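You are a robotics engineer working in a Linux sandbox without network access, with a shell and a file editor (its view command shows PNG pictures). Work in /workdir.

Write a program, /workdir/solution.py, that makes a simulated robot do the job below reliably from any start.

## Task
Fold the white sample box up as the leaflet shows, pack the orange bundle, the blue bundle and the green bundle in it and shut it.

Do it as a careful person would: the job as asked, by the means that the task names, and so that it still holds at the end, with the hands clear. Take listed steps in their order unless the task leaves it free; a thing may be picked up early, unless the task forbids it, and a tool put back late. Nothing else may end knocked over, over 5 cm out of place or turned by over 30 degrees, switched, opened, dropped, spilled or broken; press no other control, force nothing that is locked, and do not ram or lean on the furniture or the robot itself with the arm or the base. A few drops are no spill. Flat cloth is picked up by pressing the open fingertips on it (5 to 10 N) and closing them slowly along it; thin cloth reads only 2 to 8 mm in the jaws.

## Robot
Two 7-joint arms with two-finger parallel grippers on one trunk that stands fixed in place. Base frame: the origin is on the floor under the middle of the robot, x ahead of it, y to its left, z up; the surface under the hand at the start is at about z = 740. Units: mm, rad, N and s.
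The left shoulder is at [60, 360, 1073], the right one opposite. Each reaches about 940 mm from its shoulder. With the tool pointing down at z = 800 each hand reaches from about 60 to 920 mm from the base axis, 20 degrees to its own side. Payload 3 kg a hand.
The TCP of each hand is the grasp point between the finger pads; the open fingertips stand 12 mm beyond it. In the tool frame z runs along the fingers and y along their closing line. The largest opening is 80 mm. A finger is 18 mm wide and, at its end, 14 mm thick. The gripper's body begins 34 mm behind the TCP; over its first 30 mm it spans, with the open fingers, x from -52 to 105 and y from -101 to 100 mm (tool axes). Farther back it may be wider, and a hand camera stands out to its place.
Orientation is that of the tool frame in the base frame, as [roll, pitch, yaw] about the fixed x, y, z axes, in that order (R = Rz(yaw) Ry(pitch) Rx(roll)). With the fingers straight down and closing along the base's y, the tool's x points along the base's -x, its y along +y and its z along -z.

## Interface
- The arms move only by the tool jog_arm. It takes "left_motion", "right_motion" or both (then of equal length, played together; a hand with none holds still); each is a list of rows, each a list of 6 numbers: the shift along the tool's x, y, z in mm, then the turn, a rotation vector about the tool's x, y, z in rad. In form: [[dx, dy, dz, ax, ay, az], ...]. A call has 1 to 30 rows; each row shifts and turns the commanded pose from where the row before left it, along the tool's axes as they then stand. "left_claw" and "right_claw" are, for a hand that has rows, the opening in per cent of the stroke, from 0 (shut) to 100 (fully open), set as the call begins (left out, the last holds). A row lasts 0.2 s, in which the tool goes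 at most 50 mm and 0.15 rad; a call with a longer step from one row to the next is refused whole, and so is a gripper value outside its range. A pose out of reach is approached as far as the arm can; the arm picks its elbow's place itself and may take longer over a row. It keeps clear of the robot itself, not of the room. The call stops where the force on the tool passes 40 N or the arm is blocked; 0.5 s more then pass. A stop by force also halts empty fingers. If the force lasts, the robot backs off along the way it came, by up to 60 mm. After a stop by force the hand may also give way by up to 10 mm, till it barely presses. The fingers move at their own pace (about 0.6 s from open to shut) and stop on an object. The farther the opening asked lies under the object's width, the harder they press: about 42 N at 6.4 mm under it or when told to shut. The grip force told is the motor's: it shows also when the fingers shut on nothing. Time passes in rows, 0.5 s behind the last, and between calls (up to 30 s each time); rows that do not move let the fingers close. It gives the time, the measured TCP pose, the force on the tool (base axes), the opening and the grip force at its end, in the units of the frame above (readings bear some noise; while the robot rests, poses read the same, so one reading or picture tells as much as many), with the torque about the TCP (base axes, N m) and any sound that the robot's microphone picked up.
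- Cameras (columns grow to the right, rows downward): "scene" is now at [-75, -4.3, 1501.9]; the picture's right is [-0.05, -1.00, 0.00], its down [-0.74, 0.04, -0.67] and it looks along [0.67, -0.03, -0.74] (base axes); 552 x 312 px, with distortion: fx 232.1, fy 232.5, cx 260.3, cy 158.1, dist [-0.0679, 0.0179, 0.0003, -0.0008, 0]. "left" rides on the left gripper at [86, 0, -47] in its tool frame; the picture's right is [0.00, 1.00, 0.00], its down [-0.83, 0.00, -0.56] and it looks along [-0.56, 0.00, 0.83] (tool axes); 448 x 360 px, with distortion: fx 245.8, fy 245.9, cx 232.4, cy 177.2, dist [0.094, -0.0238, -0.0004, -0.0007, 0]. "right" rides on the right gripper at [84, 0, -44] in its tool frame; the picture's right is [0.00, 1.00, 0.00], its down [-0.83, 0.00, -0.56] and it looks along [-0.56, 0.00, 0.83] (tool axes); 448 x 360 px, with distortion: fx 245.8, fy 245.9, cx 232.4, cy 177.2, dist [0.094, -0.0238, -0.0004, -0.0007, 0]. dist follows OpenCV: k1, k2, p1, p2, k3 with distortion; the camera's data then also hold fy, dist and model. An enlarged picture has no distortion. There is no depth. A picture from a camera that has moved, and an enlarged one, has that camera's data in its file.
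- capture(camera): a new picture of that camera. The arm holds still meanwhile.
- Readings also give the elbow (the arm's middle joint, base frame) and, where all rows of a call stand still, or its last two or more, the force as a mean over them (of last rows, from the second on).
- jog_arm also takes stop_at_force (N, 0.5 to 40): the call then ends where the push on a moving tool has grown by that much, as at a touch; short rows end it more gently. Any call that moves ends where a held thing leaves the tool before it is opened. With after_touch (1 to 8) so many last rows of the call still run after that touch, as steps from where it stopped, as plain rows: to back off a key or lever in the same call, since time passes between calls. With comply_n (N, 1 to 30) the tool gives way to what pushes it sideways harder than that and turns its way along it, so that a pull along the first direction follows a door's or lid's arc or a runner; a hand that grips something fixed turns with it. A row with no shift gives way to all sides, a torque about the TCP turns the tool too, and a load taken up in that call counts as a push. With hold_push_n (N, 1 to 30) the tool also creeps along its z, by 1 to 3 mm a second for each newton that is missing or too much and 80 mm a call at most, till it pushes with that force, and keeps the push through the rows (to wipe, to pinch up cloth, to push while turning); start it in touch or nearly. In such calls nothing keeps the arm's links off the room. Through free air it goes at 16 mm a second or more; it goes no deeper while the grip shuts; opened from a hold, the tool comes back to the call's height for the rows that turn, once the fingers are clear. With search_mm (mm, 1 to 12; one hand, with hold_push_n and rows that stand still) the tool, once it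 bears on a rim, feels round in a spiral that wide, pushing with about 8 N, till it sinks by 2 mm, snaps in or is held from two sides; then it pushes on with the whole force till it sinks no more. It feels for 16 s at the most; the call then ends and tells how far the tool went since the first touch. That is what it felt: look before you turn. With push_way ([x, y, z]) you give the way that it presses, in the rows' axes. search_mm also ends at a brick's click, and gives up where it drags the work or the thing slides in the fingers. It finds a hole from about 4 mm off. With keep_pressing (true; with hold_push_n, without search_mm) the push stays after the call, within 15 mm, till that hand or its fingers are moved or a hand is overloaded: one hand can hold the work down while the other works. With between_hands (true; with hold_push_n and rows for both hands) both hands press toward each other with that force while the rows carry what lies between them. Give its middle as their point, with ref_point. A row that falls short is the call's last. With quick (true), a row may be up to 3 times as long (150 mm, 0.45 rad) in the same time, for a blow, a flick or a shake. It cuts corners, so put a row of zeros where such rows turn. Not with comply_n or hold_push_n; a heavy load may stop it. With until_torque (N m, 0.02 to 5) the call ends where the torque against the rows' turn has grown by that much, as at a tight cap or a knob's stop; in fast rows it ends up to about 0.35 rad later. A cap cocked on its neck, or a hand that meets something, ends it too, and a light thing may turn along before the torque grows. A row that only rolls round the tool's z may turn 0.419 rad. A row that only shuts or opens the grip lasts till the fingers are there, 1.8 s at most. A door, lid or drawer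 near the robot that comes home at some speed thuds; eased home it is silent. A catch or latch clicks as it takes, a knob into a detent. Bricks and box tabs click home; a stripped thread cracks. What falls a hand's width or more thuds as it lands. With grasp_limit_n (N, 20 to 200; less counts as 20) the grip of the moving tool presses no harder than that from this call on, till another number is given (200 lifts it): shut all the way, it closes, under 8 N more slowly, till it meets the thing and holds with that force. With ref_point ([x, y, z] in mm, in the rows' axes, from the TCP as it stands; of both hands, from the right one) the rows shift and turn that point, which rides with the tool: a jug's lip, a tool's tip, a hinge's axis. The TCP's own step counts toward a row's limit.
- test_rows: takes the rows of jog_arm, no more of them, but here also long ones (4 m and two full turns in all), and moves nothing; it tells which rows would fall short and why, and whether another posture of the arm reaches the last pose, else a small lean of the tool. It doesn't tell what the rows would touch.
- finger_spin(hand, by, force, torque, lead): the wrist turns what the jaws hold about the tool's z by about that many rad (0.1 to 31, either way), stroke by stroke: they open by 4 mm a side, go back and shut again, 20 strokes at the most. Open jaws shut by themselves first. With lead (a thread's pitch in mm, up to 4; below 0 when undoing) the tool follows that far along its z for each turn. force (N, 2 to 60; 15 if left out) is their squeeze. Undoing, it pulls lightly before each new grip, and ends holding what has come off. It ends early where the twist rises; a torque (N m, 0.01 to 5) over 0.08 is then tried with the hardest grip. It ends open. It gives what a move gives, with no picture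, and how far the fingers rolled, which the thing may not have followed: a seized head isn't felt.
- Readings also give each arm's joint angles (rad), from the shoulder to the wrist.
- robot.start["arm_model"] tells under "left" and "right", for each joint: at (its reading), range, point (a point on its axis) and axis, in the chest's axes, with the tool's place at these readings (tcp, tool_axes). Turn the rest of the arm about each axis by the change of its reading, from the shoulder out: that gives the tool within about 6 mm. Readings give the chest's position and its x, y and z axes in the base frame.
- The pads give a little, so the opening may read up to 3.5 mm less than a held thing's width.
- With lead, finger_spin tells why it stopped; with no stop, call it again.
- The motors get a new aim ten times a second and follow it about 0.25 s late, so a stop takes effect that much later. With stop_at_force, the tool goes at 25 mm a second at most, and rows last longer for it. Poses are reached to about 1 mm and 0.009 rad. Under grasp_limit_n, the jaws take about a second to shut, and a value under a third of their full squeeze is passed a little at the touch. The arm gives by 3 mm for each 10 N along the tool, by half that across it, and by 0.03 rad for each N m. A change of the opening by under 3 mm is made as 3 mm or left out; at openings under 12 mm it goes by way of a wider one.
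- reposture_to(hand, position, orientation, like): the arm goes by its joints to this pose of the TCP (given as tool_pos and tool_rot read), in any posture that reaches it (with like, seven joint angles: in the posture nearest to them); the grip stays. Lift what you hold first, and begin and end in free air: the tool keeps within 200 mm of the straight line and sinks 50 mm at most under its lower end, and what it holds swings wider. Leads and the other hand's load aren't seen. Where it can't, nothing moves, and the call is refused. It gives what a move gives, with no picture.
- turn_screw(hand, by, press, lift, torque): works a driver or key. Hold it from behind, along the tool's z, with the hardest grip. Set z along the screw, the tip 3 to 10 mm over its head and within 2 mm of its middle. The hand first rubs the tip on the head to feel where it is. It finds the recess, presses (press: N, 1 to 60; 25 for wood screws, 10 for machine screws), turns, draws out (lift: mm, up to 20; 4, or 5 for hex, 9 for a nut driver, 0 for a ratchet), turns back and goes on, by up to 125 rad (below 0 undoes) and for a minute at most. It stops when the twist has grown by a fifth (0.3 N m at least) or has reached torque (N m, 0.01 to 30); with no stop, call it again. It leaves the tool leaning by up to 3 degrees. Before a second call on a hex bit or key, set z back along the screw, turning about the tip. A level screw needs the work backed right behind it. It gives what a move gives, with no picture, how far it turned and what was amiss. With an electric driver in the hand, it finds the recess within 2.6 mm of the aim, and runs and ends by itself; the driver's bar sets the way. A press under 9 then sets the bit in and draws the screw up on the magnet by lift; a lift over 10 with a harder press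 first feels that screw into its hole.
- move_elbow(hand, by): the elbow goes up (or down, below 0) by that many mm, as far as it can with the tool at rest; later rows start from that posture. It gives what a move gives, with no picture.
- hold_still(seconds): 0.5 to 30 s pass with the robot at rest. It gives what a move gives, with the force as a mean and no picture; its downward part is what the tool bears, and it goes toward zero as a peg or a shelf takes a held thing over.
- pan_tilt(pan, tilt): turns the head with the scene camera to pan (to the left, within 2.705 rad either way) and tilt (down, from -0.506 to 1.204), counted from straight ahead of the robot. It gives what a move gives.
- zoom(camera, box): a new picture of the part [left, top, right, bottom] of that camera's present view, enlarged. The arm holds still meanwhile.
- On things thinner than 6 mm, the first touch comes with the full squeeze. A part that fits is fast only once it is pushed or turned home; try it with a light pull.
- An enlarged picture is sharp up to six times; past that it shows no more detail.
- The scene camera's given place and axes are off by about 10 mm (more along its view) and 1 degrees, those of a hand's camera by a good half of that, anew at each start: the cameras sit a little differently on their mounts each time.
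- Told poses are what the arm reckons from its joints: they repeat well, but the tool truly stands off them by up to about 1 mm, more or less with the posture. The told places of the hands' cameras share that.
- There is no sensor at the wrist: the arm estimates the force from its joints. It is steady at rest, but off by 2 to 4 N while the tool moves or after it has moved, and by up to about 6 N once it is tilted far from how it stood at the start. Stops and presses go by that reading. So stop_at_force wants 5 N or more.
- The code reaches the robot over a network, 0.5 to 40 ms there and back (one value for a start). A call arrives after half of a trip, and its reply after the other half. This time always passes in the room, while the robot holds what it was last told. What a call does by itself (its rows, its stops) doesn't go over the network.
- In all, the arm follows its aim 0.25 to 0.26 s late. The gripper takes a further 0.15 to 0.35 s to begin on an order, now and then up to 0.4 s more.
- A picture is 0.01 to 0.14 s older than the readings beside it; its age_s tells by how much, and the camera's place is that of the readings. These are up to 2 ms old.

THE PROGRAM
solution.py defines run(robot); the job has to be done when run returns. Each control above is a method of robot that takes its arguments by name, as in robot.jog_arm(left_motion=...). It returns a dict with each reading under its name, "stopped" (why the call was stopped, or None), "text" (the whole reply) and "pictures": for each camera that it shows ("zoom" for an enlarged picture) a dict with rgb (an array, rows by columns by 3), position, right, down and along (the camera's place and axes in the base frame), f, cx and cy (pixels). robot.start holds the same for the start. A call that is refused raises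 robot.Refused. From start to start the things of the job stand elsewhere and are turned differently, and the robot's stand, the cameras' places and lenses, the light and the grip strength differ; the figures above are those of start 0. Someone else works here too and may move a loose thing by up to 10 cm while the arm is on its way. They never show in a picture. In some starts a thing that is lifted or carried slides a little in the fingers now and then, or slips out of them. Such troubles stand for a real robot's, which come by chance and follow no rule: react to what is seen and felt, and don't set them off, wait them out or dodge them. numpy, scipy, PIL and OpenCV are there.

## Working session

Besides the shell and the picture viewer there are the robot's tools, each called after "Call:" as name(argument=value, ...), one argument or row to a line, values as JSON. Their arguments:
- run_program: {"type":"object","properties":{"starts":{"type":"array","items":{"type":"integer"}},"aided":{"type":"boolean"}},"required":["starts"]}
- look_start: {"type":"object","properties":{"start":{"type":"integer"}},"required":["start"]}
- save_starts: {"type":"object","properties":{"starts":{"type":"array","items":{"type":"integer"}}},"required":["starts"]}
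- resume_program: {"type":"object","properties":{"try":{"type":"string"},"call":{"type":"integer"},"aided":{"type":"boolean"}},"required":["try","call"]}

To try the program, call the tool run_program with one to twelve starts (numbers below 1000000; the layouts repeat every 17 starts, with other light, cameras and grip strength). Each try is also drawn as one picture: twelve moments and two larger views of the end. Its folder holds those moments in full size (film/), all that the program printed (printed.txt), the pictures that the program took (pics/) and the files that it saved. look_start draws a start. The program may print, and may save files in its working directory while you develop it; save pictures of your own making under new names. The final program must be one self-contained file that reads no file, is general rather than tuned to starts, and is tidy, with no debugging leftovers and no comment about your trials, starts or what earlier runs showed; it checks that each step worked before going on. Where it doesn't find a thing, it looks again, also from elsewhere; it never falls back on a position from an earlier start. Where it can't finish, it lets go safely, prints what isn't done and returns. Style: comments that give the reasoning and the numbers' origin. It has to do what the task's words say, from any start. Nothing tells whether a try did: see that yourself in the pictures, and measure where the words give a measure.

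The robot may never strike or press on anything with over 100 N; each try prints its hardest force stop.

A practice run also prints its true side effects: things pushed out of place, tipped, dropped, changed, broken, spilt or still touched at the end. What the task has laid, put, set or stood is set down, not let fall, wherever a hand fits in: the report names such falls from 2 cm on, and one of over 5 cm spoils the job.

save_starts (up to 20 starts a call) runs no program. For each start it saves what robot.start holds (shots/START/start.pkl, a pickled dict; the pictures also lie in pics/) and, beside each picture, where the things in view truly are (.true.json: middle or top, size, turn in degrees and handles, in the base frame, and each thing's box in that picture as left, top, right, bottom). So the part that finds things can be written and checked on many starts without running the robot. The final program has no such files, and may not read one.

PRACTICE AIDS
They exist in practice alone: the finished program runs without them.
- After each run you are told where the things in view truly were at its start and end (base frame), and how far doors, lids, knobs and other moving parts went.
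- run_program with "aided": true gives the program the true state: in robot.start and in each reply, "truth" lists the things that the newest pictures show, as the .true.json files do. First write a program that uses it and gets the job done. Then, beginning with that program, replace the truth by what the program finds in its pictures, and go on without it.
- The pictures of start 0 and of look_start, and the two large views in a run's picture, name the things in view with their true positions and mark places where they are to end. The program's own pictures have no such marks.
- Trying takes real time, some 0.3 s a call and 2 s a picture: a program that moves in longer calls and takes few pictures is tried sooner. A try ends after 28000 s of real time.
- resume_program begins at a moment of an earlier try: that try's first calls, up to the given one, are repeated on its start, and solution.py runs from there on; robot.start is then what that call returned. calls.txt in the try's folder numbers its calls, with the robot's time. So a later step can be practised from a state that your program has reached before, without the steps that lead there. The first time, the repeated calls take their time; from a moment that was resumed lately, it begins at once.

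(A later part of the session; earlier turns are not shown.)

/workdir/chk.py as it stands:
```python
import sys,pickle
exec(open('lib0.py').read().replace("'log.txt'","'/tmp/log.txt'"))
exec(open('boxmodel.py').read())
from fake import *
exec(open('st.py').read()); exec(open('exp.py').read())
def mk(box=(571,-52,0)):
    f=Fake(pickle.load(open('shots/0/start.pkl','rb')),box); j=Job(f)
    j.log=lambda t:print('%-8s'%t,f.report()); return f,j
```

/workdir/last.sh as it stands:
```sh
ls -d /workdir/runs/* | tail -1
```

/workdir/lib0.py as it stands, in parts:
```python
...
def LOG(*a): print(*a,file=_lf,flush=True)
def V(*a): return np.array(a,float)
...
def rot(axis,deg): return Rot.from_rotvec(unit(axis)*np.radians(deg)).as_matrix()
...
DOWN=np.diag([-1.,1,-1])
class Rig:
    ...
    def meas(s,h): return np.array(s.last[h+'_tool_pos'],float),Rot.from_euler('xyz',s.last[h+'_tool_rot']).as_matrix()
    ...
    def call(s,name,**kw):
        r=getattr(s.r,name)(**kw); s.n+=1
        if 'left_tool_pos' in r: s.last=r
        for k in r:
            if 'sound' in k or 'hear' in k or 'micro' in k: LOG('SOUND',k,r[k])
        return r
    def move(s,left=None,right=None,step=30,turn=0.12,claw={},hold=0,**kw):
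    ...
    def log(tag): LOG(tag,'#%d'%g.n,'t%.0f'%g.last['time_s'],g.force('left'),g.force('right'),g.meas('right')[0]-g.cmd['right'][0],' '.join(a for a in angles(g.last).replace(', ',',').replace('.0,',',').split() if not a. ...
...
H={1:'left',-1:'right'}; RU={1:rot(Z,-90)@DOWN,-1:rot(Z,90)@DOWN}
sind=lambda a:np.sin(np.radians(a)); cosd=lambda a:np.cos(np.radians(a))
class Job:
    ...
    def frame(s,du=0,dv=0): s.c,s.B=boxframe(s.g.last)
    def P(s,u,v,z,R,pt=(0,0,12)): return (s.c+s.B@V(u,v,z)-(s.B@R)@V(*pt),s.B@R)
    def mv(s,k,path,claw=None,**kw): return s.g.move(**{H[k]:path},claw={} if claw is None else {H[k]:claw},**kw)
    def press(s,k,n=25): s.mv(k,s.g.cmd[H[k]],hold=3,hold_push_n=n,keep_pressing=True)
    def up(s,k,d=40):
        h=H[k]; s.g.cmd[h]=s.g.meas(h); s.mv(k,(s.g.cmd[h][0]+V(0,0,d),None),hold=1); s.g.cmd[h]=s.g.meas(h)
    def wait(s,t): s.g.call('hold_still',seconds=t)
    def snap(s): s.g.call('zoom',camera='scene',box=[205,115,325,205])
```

View /workdir/v/a.png

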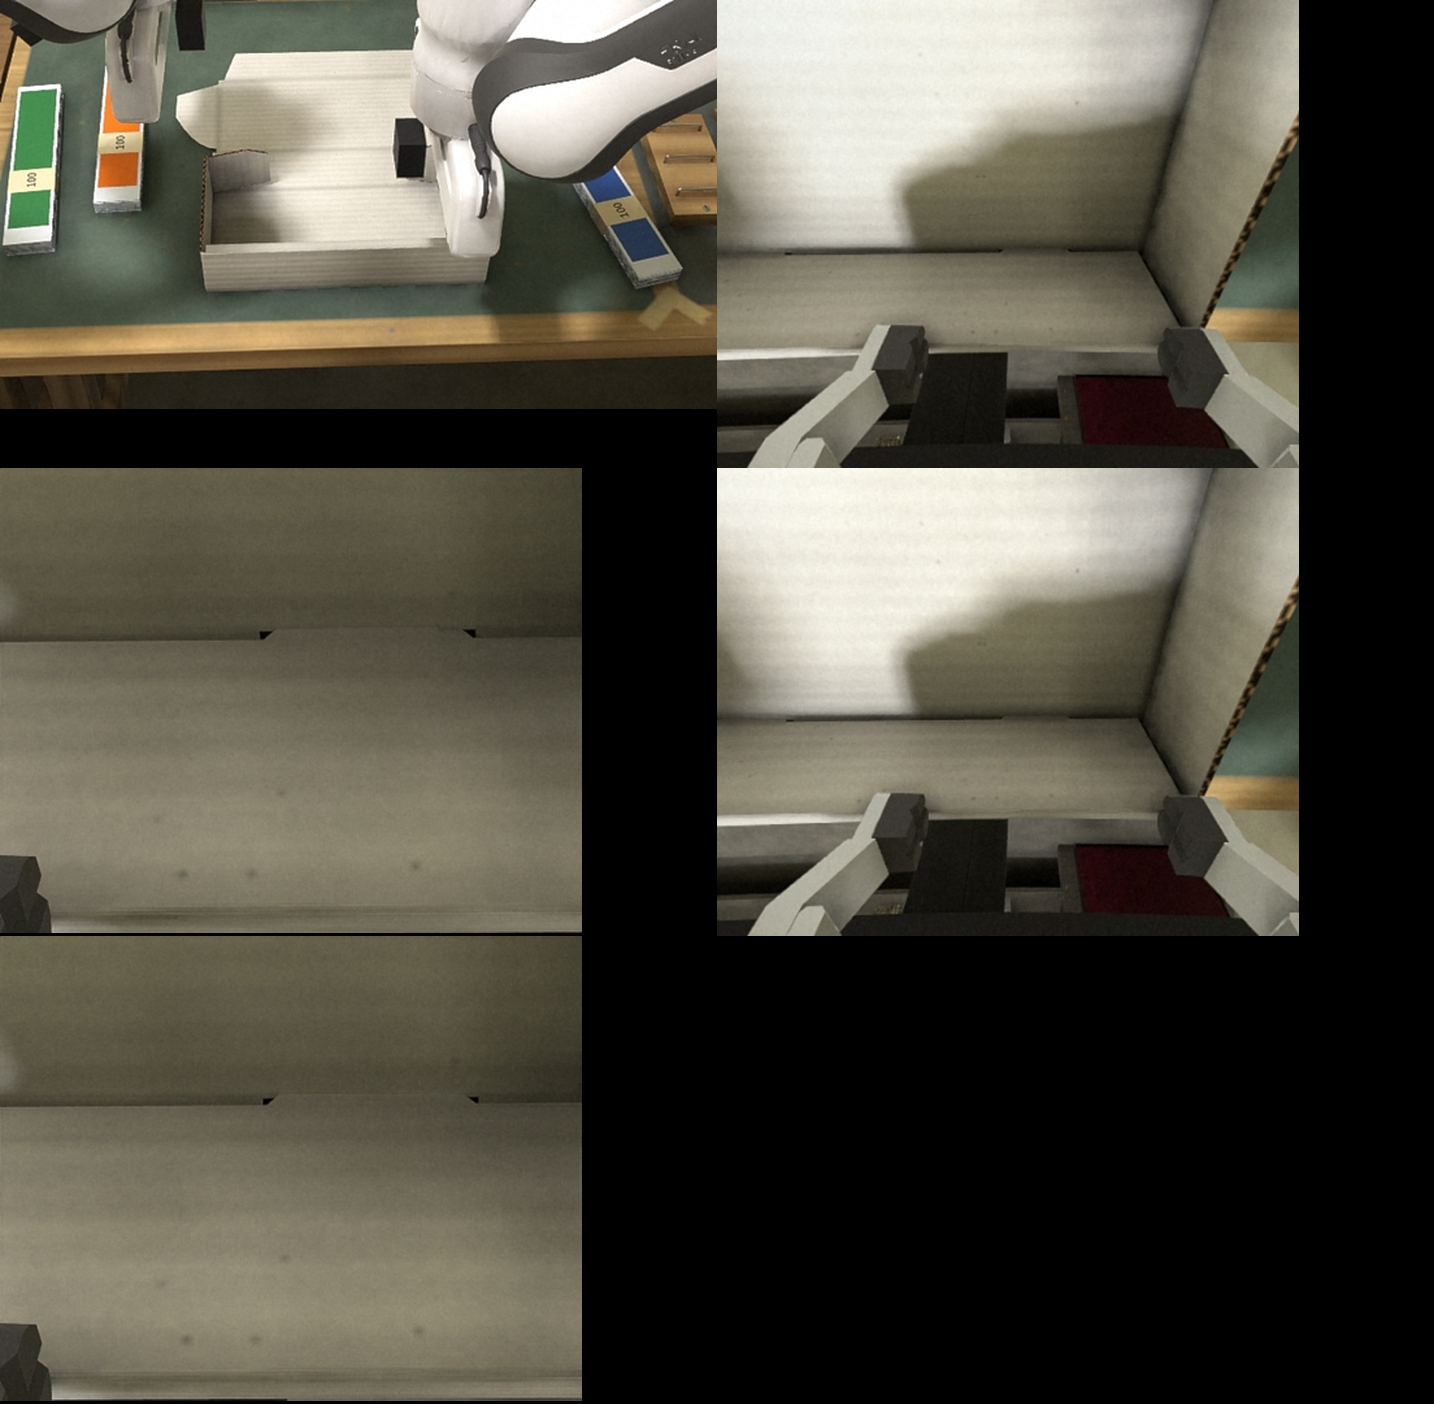

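```bash
cd /workdir && cat > exp.py <<'EOF'
def run(robot):
    j=Job(robot); g=j.g; j.log('start'); P=j.P; v=-70
    R=lambda l:rot(Y,-l)@RU[-1]
    def st(t):
        j.log(t); p,Rr=g.meas('right'); LOG('   o',g.last['right_opening'],g.last['right_finger_force'],'tip',j.B.T@(p+Rr[:,2]*12-j.c),[l for l in g.last['text'].split('\n') if 'click' in l or 'hear' in l or 'sound' in l])
    def A(z,l): 
        o=9.1*cosd(l)+15.5*abs(sind(l)); return P(-63,v,z+15.5,R(l),(0,o/2,12-15.5))
    j.mv(-1,[A(100,0),A(16,0)],claw=35); st('in')
    j.mv(-1,A(16,0),claw=0,hold=4); st('shut')
    for l in (-4,-8,-12,-16,-20,-24):
        j.mv(-1,A(16,l),step=1,turn=.04,hold=1); st('l%d'%l)
    j.mv(-1,A(16,-24),claw=45,hold=4); st('open')
    j.mv(-1,[A(16,0),A(100,0)]); st('off')
EOF
cat lib0.py st.py exp.py > solution.py
```

```text
(no output)
```

Call:
resume_program(
  try="024_start0",
  call=108,
  aided=true,
)

```text
start 0: the program ran to its end; ended at 234 s after 10 calls; force stops 0; side effects: none; picture: runs/027_start0/film.png
truly, at the start (base frame, mm): white sample box middle [571.0, -52.0, 741.0], turned -90.0 degrees; orange bundle middle [721.0, 168.0, 748.0], turned 3.0 degrees; white sample box inside top [573.0, -52.0, 743.0], turned -90.0 degrees; blue bundle middle [612.0, -315.0, 748.0], turned 14.0 degrees; green bundle middle [671.0, 251.0, 748.0], turned 5.0 degrees; black thumb nut middle [650.0, 358.0, 747.0], turned -90.0 degrees; white sample box right front ear middle [484.0, -205.0, 741.0], turned to -0.0 degrees (shut 90.0, open 0.0); black thumb nut middle [720.0, 358.0, 747.0], turned -90.0 degrees; white sample box right side middle [571.0, -205.0, 741.0], turned to 0.0 degrees (shut 90.0, open 0.0); clamp bar middle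 [720.0, 415.0, 744.0], turned 0.0 degrees; scrap tray middle [540.0, 460.0, 752.0], turned -90.0 degrees; black thumb nut middle [790.0, 358.0, 747.0], turned -90.0 degrees; wire staple middle [600.0, -405.0, 757.0], turned -90.0 degrees; white sample box right back ear middle [659.0, -205.0, 741.0], turned to 0.0 degrees (shut 90.0, open 0.0); white sample box front wall middle [483.0, -52.0, 741.0], turned to -0.0 degrees (shut 90.0, open 0.0); wire staple middle [645.0, -405.0, 757.0], turned -90.0 degrees
truly, at the end (base frame, mm): white sample box middle [574.0, -53.0, 742.0], turned -90.0 degrees; orange bundle middle [721.0, 168.0, 748.0], turned 3.0 degrees; white sample box inside top [576.0, -53.0, 743.0], turned -90.0 degrees; blue bundle middle [612.0, -315.0, 748.0], turned 14.0 degrees; green bundle middle [671.0, 251.0, 748.0], turned 5.0 degrees; white sample box right front ear middle [515.0, -150.0, 769.0], turned to 89.6 degrees (shut 90.0, open 0.0); white sample box wall top middle [516.0, -52.0, 795.0], turned to 82.7 degrees (shut 90.0, open 0.0); white sample box inner wall middle [519.0, -52.0, 769.0], turned to 96.4 degrees (shut 90.0, open 0.0); white sample box front wall middle [512.0, -52.0, 768.0], turned to 89.5 degrees (shut 90.0, open 0.0); white sample box right side middle [573.0, -180.0, 768.0], turned to 89.0 degrees (shut 90.0, open 0.0); white sample box left back ear middle [639.0, 45.0, 769.0], turned to 78.1 degrees (shut 90.0, open 0.0); white sample box left side middle [575.0, 74.0, 768.0], turned to 89.0 degrees (shut 90.0, open 0.0); white sample box right back ear middle [637.0, -151.0, 769.0], turned to 80.0 degrees (shut 90.0, open 0.0); white sample box left lid wing middle [750.0, 87.0, 742.0], turned to 0.1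 degrees (shut 90.0, open 0.0); white sample box back wall middle [662.0, -53.0, 742.0], turned to -0.1 degrees (shut 90.0, open 0.0); white sample box lid middle [745.0, -54.0, 742.0], turned to 0.1 degrees (shut 90.0, open 0.0)
truly, parts that move: white sample box right front ear turns from 90 (shut) to 0 (open) degrees: -0 at the start, -0 to 90 on the way, 89.6 at the end; white sample box right side turns from 90 (shut) to 0 (open) degrees: 0 at the start, 0 to 89 on the way, 89 at the end; white sample box right back ear turns from 90 (shut) to 0 (open) degrees: 0 at the start, 0 to 80 on the way, 80 at the end; white sample box front wall turns from 90 (shut) to 0 (open) degrees: -0 at the start, -0 to 90.5 on the way, 89.5 at the end; white sample box inner wall turns from 90 (shut) to 0 (open) degrees: 109.7 at the start, 96.4 to 112.2 on the way, 96.4 at the end; white sample box wall top turns from 90 (shut) to 0 (open) degrees: 70.5 at the start, 67.8 to 84.1 on the way, 82.7 at the end; white sample box left back ear turns from 90 (shut) to 0 (open) degrees: 78.1 at the start, 78.1 to 78.1 on the way, 78.1 at the end; white sample box left side turns from 90 (shut) to 0 (open) degrees: 88.4 at the start, 88.3 to 89 on the way, 89 at the end
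```

```bash
cd /workdir && d=$(sh last.sh); cat $d/log.txt | cut -c1-250
```

```text
start #0 t220 [-1.5  0.6  1. ] [-2.3  1.3 -1.4] [0. 0. 0.] BW=-0.1 FW=89.8 IW=108.5 LB=78.1 LID=0.1 LS=88.4 LW=0.1 RB=80.0 RF=89.6 RS=88.3 WT=69.8 box=([573,-53,742.0],-90,0)
in #1 t222 [-1.7  0.5  0.5] [ 0.6 -0.6 -0.2] [0.6 0.2 0.4] BW=-0.1 FW=89.8 IW=108.5 LB=78.1 LID=0.1 LS=88.4 LW=0.1 RB=80.0 RF=89.6 RS=88.3 WT=69.8 box=([573,-53,742.0],-90,0)
   o 28.1 0.1 tip [-57.9 -69.8  16.4] []
shut #2 t223 [-1.7  0.5  0.5] [ 0.9 -0.7 -0.3] [0.6 0.1 0.4] FW=90.1 IW=112.2 LB=78.1 LS=88.3 LW=0.1 RB=80.0 RF=89.7 RS=88.3 WT=67.8 box=([573,-53,742.0],-90,0)
   o 9.1 42.0 tip [-57.9 -69.9  16.4] []
l-4 #3 t225 [-1.8  0.6  0.6] [ 0.4 -1.3  3. ] [0.3 0.  2. ] BW=0.8 FW=90.4 IW=109.7 LB=78.1 LS=88.4 LW=0.1 RB=80.0 RF=89.9 RS=88.4 WT=70.4 box=([573,-53,742.0],-90,1)
   o 9.1 41.4 tip [-58.6 -70.   17.7] []
l-8 #4 t226 [-1.8  0.5  0.5] [-1.4 -1.5  6. ] [0.8 0.7 3.4] BW=1.4 FW=90.5 IW=105.6 LB=78.1 LS=88.5 LW=0.1 RB=80.0 RF=90.0 RS=88.5 WT=74.6 box=([574,-53,743.0],-90,1)
   o 10.1 42.0 tip [-58.6 -69.3  18.8] []
SOUND heard click, click
l-12 #5 t227 [-1.7  0.6  0.5] [-0.1  0.   6.7] [0.9 0.5 4.4] BW=1.8 FW=90.5 IW=100.7 LB=78.1 LS=88.7 LW=0.1 RB=80.0 RF=90.0 RS=88.7 WT=79.7 box=([574,-53,743.0],-90,2)
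   o 11.0 42.1 tip [-59.  -69.5  19.4] ['heard: click, click']
l-16 #6 t228 [-1.7  0.4  0.5] [-1.3  0.9  7.8] [1.  0.5 4.7] BW=1.8 FW=90.5 IW=98.9 LB=78.1 LS=88.8 LW=0.1 RB=80.0 RF=90.0 RS=88.8 WT=81.6 box=([574,-53,743.0],-90,2)
   o 12.2 42.2 tip [-59.6 -69.5  19.4] []
l-20 #7 t229 [-1.7  0.5  0.2] [-3.4  0.   8.6] [1.1 0.7 4.8] BW=1.9 FW=90.5 IW=97.4 LB=78.1 LS=88.9 LW=0.1 RB=80.0 RF=90.0 RS=88.9 WT=83.1 box=([574,-53,744.0],-90,2)
   o 13.5 41.8 tip [-60.3 -69.3  19.2] []
l-24 #8 t230 [-1.8  0.6  0.3] [-3.7 -0.8  9.4] [1.5 0.4 3.7] BW=1.5 FW=90.5 IW=96.4 LB=78.1 LS=89.0 LW=0.1 RB=80.0 RF=90.0 RS=89.0 WT=84.1 box=([574,-53,743.0],-90,2)
   o 15.4 42.2 tip [-60.7 -69.6  17.9] []
open #9 t232 [-2.5 -0.2  0.2] [-1.5  0.8 -0.6] [1.7 1.1 6. ] BW=-0.1 FW=89.5 IW=96.4 LB=78.1 LID=0.1 LS=89.0 LW=0.1 RB=80.0 RF=89.6 RS=89.0 WT=82.7 box=([574,-53,742.0],-90,0)
   o 35.7 0.1 tip [-60.2 -68.8  20.1] []
off #10 t234 [-2.6  0.2  0. ] [-0.7  0.2 -0.3] [-5.  -0.4 -0.4] BW=-0.1 FW=89.5 IW=96.4 LB=78.1 LID=0.1 LS=89.0 LW=0.1 RB=80.0 RF=89.6 RS=89.0 WT=82.7 box=([574,-53,742.0],-90,0)
   o 35.7 0.0 tip [-62.8 -70.3  99.6] []
```

```bash
cd /workdir
cp st.py st_old.py
cat > st.py <<'EOF'
def elbows(j):
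    g=j.g
    g.move(left=(V(570,170,900),RU[1]),right=(V(570,-220,900),RU[-1]),step=50,turn=.15)
    for h in('left','right'): g.call('move_elbow',hand=h,by=-80)
def hold(j,s,u,v,n=25,z=3):
    j.mv(s,[j.P(u,v,z+d,RU[s]) for d in(5,1,-3)]); j.press(s,n); j.log('press')
def side(j,s,top=158,hold_s=8):
    g=j.g; P=j.P
    R,pt,push=DOWN,(0,-s*13.5,12),4
    g.move(**{H[-s]:P(0,-s*80,90,RU[-s]),H[s]:P(0,s*186,90,R,pt)},claw={H[-s]:100,H[s]:0},step=50,turn=0.15)
    g.move(**{H[-s]:P(0,-s*80,20,RU[-s]),H[s]:P(0,s*186,8,R,pt)})
    hold(j,-s,0,-s*80)
    j.mv(s,[P(0,s*186,0,R,pt),P(0,s*(180-push),0,R,pt)],step=4)
    j.mv(s,[P(0,s*(126.3+(53.7-push)*cosd(a)),51*sind(a),R,pt) for a in (2,5,9,14,20,27,34,41,48,56)]); j.log('56')
    def at(b,r=42): return P(0,s*(126.3+r*cosd(b)+1.5*sind(b)),1.5+r*sind(b)-1.5*cosd(b),R,pt)
    arc=[at(b) for b in (90,105,120,131,141,150,top)]
    j.mv(s,arc,step=10); j.log('over')
    j.wait(hold_s); j.log('held')
    j.mv(s,arc[::-1]+[P(0,s*150,45,R,pt),P(0,s*150,90,R,pt)],step=12); j.log('off')
    j.up(-s,85)
def ears(j,s,top=152,hold_s=5,gap=6,E0=-28,S=89):
    g=j.g; P=j.P
    w=V(0,s*cosd(S),sind(S)); n=V(0,-s*sind(S),cosd(S))
    def fork(e,E,r=44,h=28,dz=0):
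        d=e*cosd(E)*X+sind(E)*n
        R=np.column_stack([-d,np.cross(w,d),-w])
        return P(*(V(e*58.5,s*126.3,1.5)+(h+dz)*w+r*d),R)
    g.move(**{H[-s]:P(178,-s*60,90,RU[-s]),H[s]:P(0,s*150,110,RU[s])},claw={H[-s]:70,H[s]:45},step=50,turn=0.15)
    hold(j,-s,178,-s*60,20)
    for e in (-1,1):
        j.mv(s,[fork(e,E0,dz=55),fork(e,E0)],claw=45,turn=.15); 
        j.mv(s,fork(e,E0),claw=gap/.8,hold=3); j.log('in')
        j.mv(s,[fork(e,E) for E in np.arange(E0+7.5,top,7.5)]+[fork(e,top)],turn=.15); j.log('top')
        j.wait(hold_s)
        j.mv(s,[fork(e,E) for E in np.linspace(top,85,10)[1:]],turn=.15); j.log('back')
        j.mv(s,[fork(e,85)]*3+[fork(e,85,dz=55)],claw=30); j.log('off')
    j.up(-s,90)
def dirv(a): return V(-cosd(a),sind(a))
def st(j,t):
    g=j.g; j.log(t); p,Rr=g.meas('right'); LOG('        o',g.last['right_opening'],g.last['right_finger_force'],'tip',j.B.T@(p+Rr[:,2]*12-j.c))
def front(j,v=-70,o=40):
    g=j.g; P=j.P
    R=lambda l:rot(Y,-l)@RU[-1]
    C=lambda u,z,d=0:P(u,v,z,R(45),(0,-o/2-13.5,12-d))
    A=lambda z,l,o=o,u=-63.4:P(u,v,z,R(l),(0,o/2,12))
    root=lambda F,W:V(-61.4,1.5)+52.9*dirv(F)+7*dirv(F+W)
    def edge(F,b):
        return root(F,b/2)+53.4*dirv(F+b)+1.5*dirv(F+b-90)
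    def under(F,b,d=12):
        D=F+b
        return C(*edge(F,b),d) if D<45 else C(*(edge(F,b)-d*dirv(D)))
    first=under(-4,0)
    off=lambda p,u,z:(p[0]+j.B@V(u,0,z),p[1])
    g.move(left=P(66,25,90,RU[1]),right=off(first,-45,110),claw={'left':100,'right':o/.8},step=50,turn=.15)
    g.move(left=P(66,25,20,RU[1]),right=off(first,-45,0)); hold(j,1,66,25)
    j.mv(-1,first,step=15); j.log('under')
    for F,b in((3,3),(10,7),(20,9),(32,9),(45,9),(60,9),(75,9)):
        j.mv(-1,under(F,b),step=12); j.log('F%d'%F)
    j.mv(-1,[under(60,6),under(45,3),under(28,0)],step=12); j.log('F28')
    j.up(1,25); j.mv(1,P(115,25,20,RU[1])); hold(j,1,115,25)
    for u,z in((-138,64),(-108,89),(-70,97),(-52,96),(-39,91),(-25,78)):
        j.mv(-1,C(u,z),step=12); j.log('C%d'%u)
    for z,l in((38,35),(32,30),(26,30),(20,30)):
        j.mv(-1,A(z,l,u=-65),step=8); j.log('z%d l%d'%(z,l))
    j.snap()
    def K(z,l,o):
        return P(-63.2,v,z+15.5,R(l),(0,o/2,12-15.5))
    j.mv(-1,A(18,15,34),claw=34/.8,step=3,turn=.06); st(j,'o34')
    j.mv(-1,A(17,0,30),claw=30/.8,step=3,turn=.06); st(j,'o30')
    j.mv(-1,K(18,-12,30),step=3,turn=.06); st(j,'l-12')
    j.mv(-1,K(17,-12,24),claw=0,step=3,hold=3); st(j,'shut')
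    for l in(-8,-4,0):
        j.mv(-1,K(16,l,g.last['right_opening']),step=1,turn=.03,hold=1); st(j,'l%d'%l)
    for l in (-8,-16,-24):
        j.mv(-1,K(16,l,g.last['right_opening']),step=1,turn=.04,hold=1); st(j,'l%d'%l)
    j.mv(-1,g.cmd['right'],claw=45,hold=4); g.cmd['right']=g.meas('right'); st(j,'open')
    j.mv(-1,[K(20,0,30),K(100,0,30)]); j.up(1,90); st(j,'off'); j.snap()
EOF
cat > exp.py <<'EOF'
def run(robot):
    j=Job(robot); g=j.g
    elbows(j)
    for s in(-1,1): j.frame(); side(j,s)
    for s in(-1,1): j.frame(); ears(j,s)
    j.frame(); front(j)
EOF
cat lib0.py st.py exp.py > solution.py
python3 - <<'EOF'
exec(open('chk.py').read()); LOG=lambda *a:0
f,j=mk(); elbows(j); j.log('e')
for s in(-1,1): side(j,s)
for s in(-1,1): ears(j,s)
front(j)
EOF
```

```text
e        arms 210 bulge/bulge | short 0 0 | low 191 rbody | q4min 2.14 | lim 0.55 r4 | xmax 685 | box 0 -
press    arms 122 black/body | short 0 0 | low 43 lbody | q4min 1.85 | lim 0.64 l2 | xmax 679 | box 0 -
56       arms  91 black/body | short 0 0 | low 43 rbody | q4min 1.85 | lim 0.64 l2 | xmax 679 | box 0 -
over     arms  24 black/body | short 0 0 | low 43 lbody | q4min 1.85 | lim 0.64 l2 | xmax 679 | box 0 -
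held     arms 1000000000  | short 0 0 | low 1000000000  | q4min 9.00 | lim 9.00  | xmax 0 | box 0 -
off      arms  24 black/body | short 0 0 | low 43 lbody | q4min 1.85 | lim 0.64 l2 | xmax 679 | box 0 -
press    arms  86 black/body | short 0 0 | low 43 rbody | q4min 1.88 | lim 0.68 l2 | xmax 679 | box 0 -
56       arms  91 body/black | short 0 0 | low 43 lbody | q4min 2.04 | lim 0.71 r2 | xmax 679 | box 0 -
over     arms  24 body/black | short 0 0 | low 43 rbody | q4min 1.94 | lim 0.71 r2 | xmax 679 | box 0 -
held     arms 1000000000  | short 0 0 | low 1000000000  | q4min 9.00 | lim 9.00  | xmax 0 | box 0 -
off      arms  24 body/black | short 0 0 | low 43 rbody | q4min 1.94 | lim 0.71 r2 | xmax 679 | box 0 -
press    arms  83 body/black | short 0 0 | low 43 lbody | q4min 0.93 | lim 0.30 l2 | xmax 857 | box 0 -
in       arms  90 bulge/nub | short 0 0 | low 43 lbody | q4min 0.93 | lim 0.30 l2 | xmax 857 | box 0 -
top      arms  73 bulge/nub | short 0 0 | low 43 lbody | q4min 0.93 | lim 0.30 l2 | xmax 857 | box 0 -
back     arms  86 bulge/nub | short 0 0 | low 43 lbody | q4min 0.93 | lim 0.30 l2 | xmax 857 | box 0 -
off      arms  78 bulge/nub | short 0 0 | low 43 lbody | q4min 0.93 | lim 0.30 l2 | xmax 857 | box 0 -
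in       arms  48 bulge/nub | short 0 0 | low 43 lbody | q4min 0.93 | lim 0.30 l2 | xmax 857 | box 0 -
top      arms  43 bulge/nub | short 0 0 | low 43 lbody | q4min 0.93 | lim 0.30 l2 | xmax 857 | box 0 -
back     arms  44 bulge/nub | short 0 0 | low 43 lbody | q4min 0.93 | lim 0.30 l2 | xmax 857 | box 0 -
off      arms  62 bulge/l6 | short 0 0 | low 43 lbody | q4min 0.93 | lim 0.30 l2 | xmax 857 | box 0 -
press    arms  61 black/black | short 0 0 | low 43 rbody | q4min 0.98 | lim 0.36 l2 | xmax 857 | box 0 -
in       arms  92 nub/bulge | short 0 0 | low 43 rbody | q4min 1.26 | lim 0.36 r2 | xmax 857 | box 0 -
top      arms  74 nub/bulge | short 0 0 | low 43 rbody | q4min 1.26 | lim 0.36 r2 | xmax 857 | box 0 -
back     arms  88 nub/bulge | short 0 0 | low 43 rbody | q4min 1.26 | lim 0.36 r2 | xmax 857 | box 0 -
off      arms  80 nub/bulge | short 0 0 | low 43 rbody | q4min 1.26 | lim 0.36 r2 | xmax 857 | box 0 -
in       arms  50 nub/bulge | short 0 0 | low 43 rbody | q4min 1.26 | lim 0.36 r2 | xmax 857 | box 0 -
top      arms  45 nub/bulge | short 0 0 | low 43 rbody | q4min 1.26 | lim 0.36 r2 | xmax 857 | box 0 -
back     arms  46 nub/bulge | short 0 0 | low 43 rbody | q4min 1.26 | lim 0.36 r2 | xmax 857 | box 0 -
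off      arms  64 l6/bulge | short 0 0 | low 43 rbody | q4min 1.26 | lim 0.36 r2 | xmax 857 | box 0 -
press    arms  26 black/black | short 0 0 | low -74 rbody | q4min 1.29 | lim 0.16 r4 | xmax 857 | box 0 -
under    arms 143 body/body | short 0 0 | low -75 rbody | q4min 1.47 | lim 0.34 r4 | xmax 745 | box 0 -
F3       arms 143 body/body | short 0 0 | low -66 rbody | q4min 1.47 | lim 0.37 r4 | xmax 745 | box 0 -
F10      arms 141 nub/body | short 0 0 | low -49 rbody | q4min 1.47 | lim 0.35 r4 | xmax 745 | box 0 -
F20      arms 132 nub/body | short 0 0 | low -30 rbody | q4min 1.47 | lim 0.33 r4 | xmax 745 | box 0 -
F32      arms 121 nub/body | short 0 0 | low -9 rbody | q4min 1.47 | lim 0.33 r4 | xmax 745 | box 0 -
F45      arms 109 nub/body | short 0 0 | low 10 rbody | q4min 1.47 | lim 0.34 r4 | xmax 745 | box 0 -
F60      arms  96 nub/body | short 0 0 | low 24 rbody | q4min 1.47 | lim 0.36 r4 | xmax 745 | box 0 -
F75      arms  82 nub/body | short 0 0 | low 37 rbody | q4min 1.47 | lim 0.40 r4 | xmax 745 | box 0 -
F28      arms  86 nub/body | short 0 0 | low -13 rbody | q4min 1.47 | lim 0.33 r4 | xmax 745 | box 0 -
press    arms 132 nub/body | short 0 0 | low -13 rbody | q4min 1.23 | lim 0.33 r4 | xmax 794 | box 0 -
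C-138    arms 142 bulge/body | short 0 0 | low -7 rbody | q4min 1.23 | lim 0.33 r4 | xmax 794 | box 0 -
C-108    arms 114 bulge/body | short 0 0 | low 12 rbody | q4min 1.23 | lim 0.35 r4 | xmax 794 | box 0 -
C-70     arms  89 bulge/body | short 0 0 | low 33 rbody | q4min 1.23 | lim 0.37 l2 | xmax 794 | box 0 -
C-52     arms  81 bulge/body | short 0 0 | low 38 rbody | q4min 1.23 | lim 0.37 l2 | xmax 794 | box 0 -
C-39     arms  77 bulge/body | short 0 0 | low 33 rbody | q4min 1.23 | lim 0.37 l2 | xmax 794 | box 0 -
C-25     arms  71 nub/body | short 0 0 | low 20 rbody | q4min 1.23 | lim 0.37 l2 | xmax 794 | box 0 -
z38 l35  arms  60 nub/body | short 0 0 | low 27 rbody | q4min 1.23 | lim 0.37 l2 | xmax 794 | box 0 -
z32 l30  arms  55 nub/body | short 0 0 | low 35 rbody | q4min 1.23 | lim 0.37 l2 | xmax 794 | box 0 -
z26 l30  arms  55 nub/body | short 0 0 | low 29 rbody | q4min 1.23 | lim 0.37 l2 | xmax 794 | box 0 -
z20 l30  arms  56 nub/body | short 0 0 | low 23 rbody | q4min 1.23 | lim 0.37 l2 | xmax 794 | box 0 -
o34      arms  50 nub/body | short 0 0 | low 27 rbody | q4min 1.23 | lim 0.37 l2 | xmax 794 | box 0 -
o30      arms  41 nub/nub | short 0 0 | low 43 lbody | q4min 1.23 | lim 0.37 l2 | xmax 794 | box 0 -
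l-12     arms  34 bulge/l6 | short 0 0 | low 40 rbody | q4min 1.23 | lim 0.37 l2 | xmax 794 | box 0 -
shut     arms  34 bulge/l6 | short 0 0 | low 39 rbody | q4min 1.23 | lim 0.37 l2 | xmax 794 | box 0 -
l-8      arms  34 bulge/l6 | short 0 0 | low 40 rbody | q4min 1.23 | lim 0.37 l2 | xmax 794 | box 0 -
l-4      arms  39 nub/nub | short 0 0 | low 43 lbody | q4min 1.23 | lim 0.37 l2 | xmax 794 | box 0 -
l0       arms  41 nub/nub | short 0 0 | low 43 lbody | q4min 1.23 | lim 0.37 l2 | xmax 794 | box 0 -
l-8      arms  39 bulge/l6 | short 0 0 | low 43 lbody | q4min 1.23 | lim 0.37 l2 | xmax 794 | box 0 -
l-16     arms  34 bulge/l6 | short 0 0 | low 34 rbody | q4min 1.23 | lim 0.37 l2 | xmax 794 | box 0 -
l-24     arms  31 l6/l6 | short 0 0 | low 21 rbody | q4min 1.23 | lim 0.37 l2 | xmax 794 | box 0 -
open     arms  31 l6/l6 | short 0 0 | low 21 rbody | q4min 1.23 | lim 0.37 l2 | xmax 794 | box 0 -
off      arms  34 bulge/l6 | short 0 0 | low 32 rbody | q4min 1.23 | lim 0.37 l2 | xmax 794 | box 0 -
```

Call:
run_program(
  starts=[0],
  aided=true,
)

```text
start 0: the program ran to its end; ended at 212 s after 97 calls; force stops 1, the hardest at 54 N; side effects: none; picture: runs/028_start0/film.png
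truly, at the start (base frame, mm): white sample box middle [571.0, -52.0, 741.0], turned -90.0 degrees; orange bundle middle [721.0, 168.0, 748.0], turned 3.0 degrees; white sample box inside top [573.0, -52.0, 743.0], turned -90.0 degrees; blue bundle middle [612.0, -315.0, 748.0], turned 14.0 degrees; green bundle middle [671.0, 251.0, 748.0], turned 5.0 degrees; black thumb nut middle [650.0, 358.0, 747.0], turned -90.0 degrees; white sample box right front ear middle [484.0, -205.0, 741.0], turned to -0.0 degrees (shut 90.0, open 0.0); black thumb nut middle [720.0, 358.0, 747.0], turned -90.0 degrees; white sample box right side middle [571.0, -205.0, 741.0], turned to 0.0 degrees (shut 90.0, open 0.0); clamp bar middle [720.0, 415.0, 744.0], turned 0.0 degrees; scrap tray middle [540.0, 460.0, 752.0], turned -90.0 degrees; black thumb nut middle [790.0, 358.0, 747.0], turned -90.0 degrees; wire staple middle [600.0, -405.0, 757.0], turned -90.0 degrees; white sample box right back ear middle [659.0, -205.0, 741.0], turned to 0.0 degrees (shut 90.0, open 0.0); white sample box front wall middle [483.0, -52.0, 741.0], turned to -0.0 degrees (shut 90.0, open 0.0); wire staple middle [645.0, -405.0, 757.0], turned -90.0 degrees
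truly, at the end (base frame, mm): white sample box middle [576.0, -53.0, 742.0], turned -90.0 degrees; orange bundle middle [721.0, 168.0, 748.0], turned 3.0 degrees; white sample box inside top [578.0, -53.0, 743.0], turned -90.0 degrees; blue bundle middle [612.0, -315.0, 748.0], turned 14.0 degrees; green bundle middle [671.0, 251.0, 748.0], turned 5.0 degrees; white sample box wall top middle [518.0, -53.0, 795.0], turned to 84.5 degrees (shut 90.0, open 0.0); white sample box inner wall middle [522.0, -53.0, 769.0], turned to 94.7 degrees (shut 90.0, open 0.0); white sample box front wall middle [515.0, -53.0, 768.0], turned to 89.5 degrees (shut 90.0, open 0.0); white sample box back wall middle [665.0, -53.0, 742.0], turned to -0.0 degrees (shut 90.0, open 0.0); white sample box right side middle [576.0, -179.0, 768.0], turned to 90.3 degrees (shut 90.0, open 0.0); white sample box left back ear middle [637.0, 44.0, 768.0], turned to 86.1 degrees (shut 90.0, open 0.0); white sample box lid middle [748.0, -53.0, 742.0], turned to -0.0 degrees (shut 90.0, open 0.0); white sample box right back ear middle [637.0, -150.0, 768.0], turned to 85.6 degrees (shut 90.0, open 0.0); white sample box left lid wing middle [751.0, 89.0, 742.0], turned to 0.1 degrees (shut 90.0, open 0.0); white sample box left side middle [577.0, 74.0, 768.0], turned to 90.6 degrees (shut 90.0, open 0.0); white sample box lid flap middle [826.0, -53.0, 742.0], turned to 0.0 degrees (shut 90.0, open 0.0)
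truly, parts that move: white sample box right front ear turns from 90 (shut) to 0 (open) degrees: -0 at the start, -58.3 to 147.1 on the way, 89.6 at the end; white sample box right side turns from 90 (shut) to 0 (open) degrees: 0 at the start, 0 to 154.7 on the way, 90.3 at the end; white sample box right back ear turns from 90 (shut) to 0 (open) degrees: 0 at the start, -58.3 to 148.3 on the way, 85.6 at the end; white sample box front wall turns from 90 (shut) to 0 (open) degrees: -0 at the start, -0 to 93.7 on the way, 89.5 at the end; white sample box left side turns from 90 (shut) to 0 (open) degrees: 0 at the start, 0 to 152.2 on the way, 90.6 at the end; white sample box left front ear turns from 90 (shut) to 0 (open) degrees: -0 at the start, -49.9 to 147.9 on the way, 85.5 at the end; white sample box left back ear turns from 90 (shut) to 0 (open) degrees: 0 at the start, -49.8 to 148.8 on the way, 86.1 at the end; white sample box right lid wing turns from 90 (shut) to 0 (open) degrees: 0 at the start, 0 to 0.1 on the way, 0.1 at the end
```

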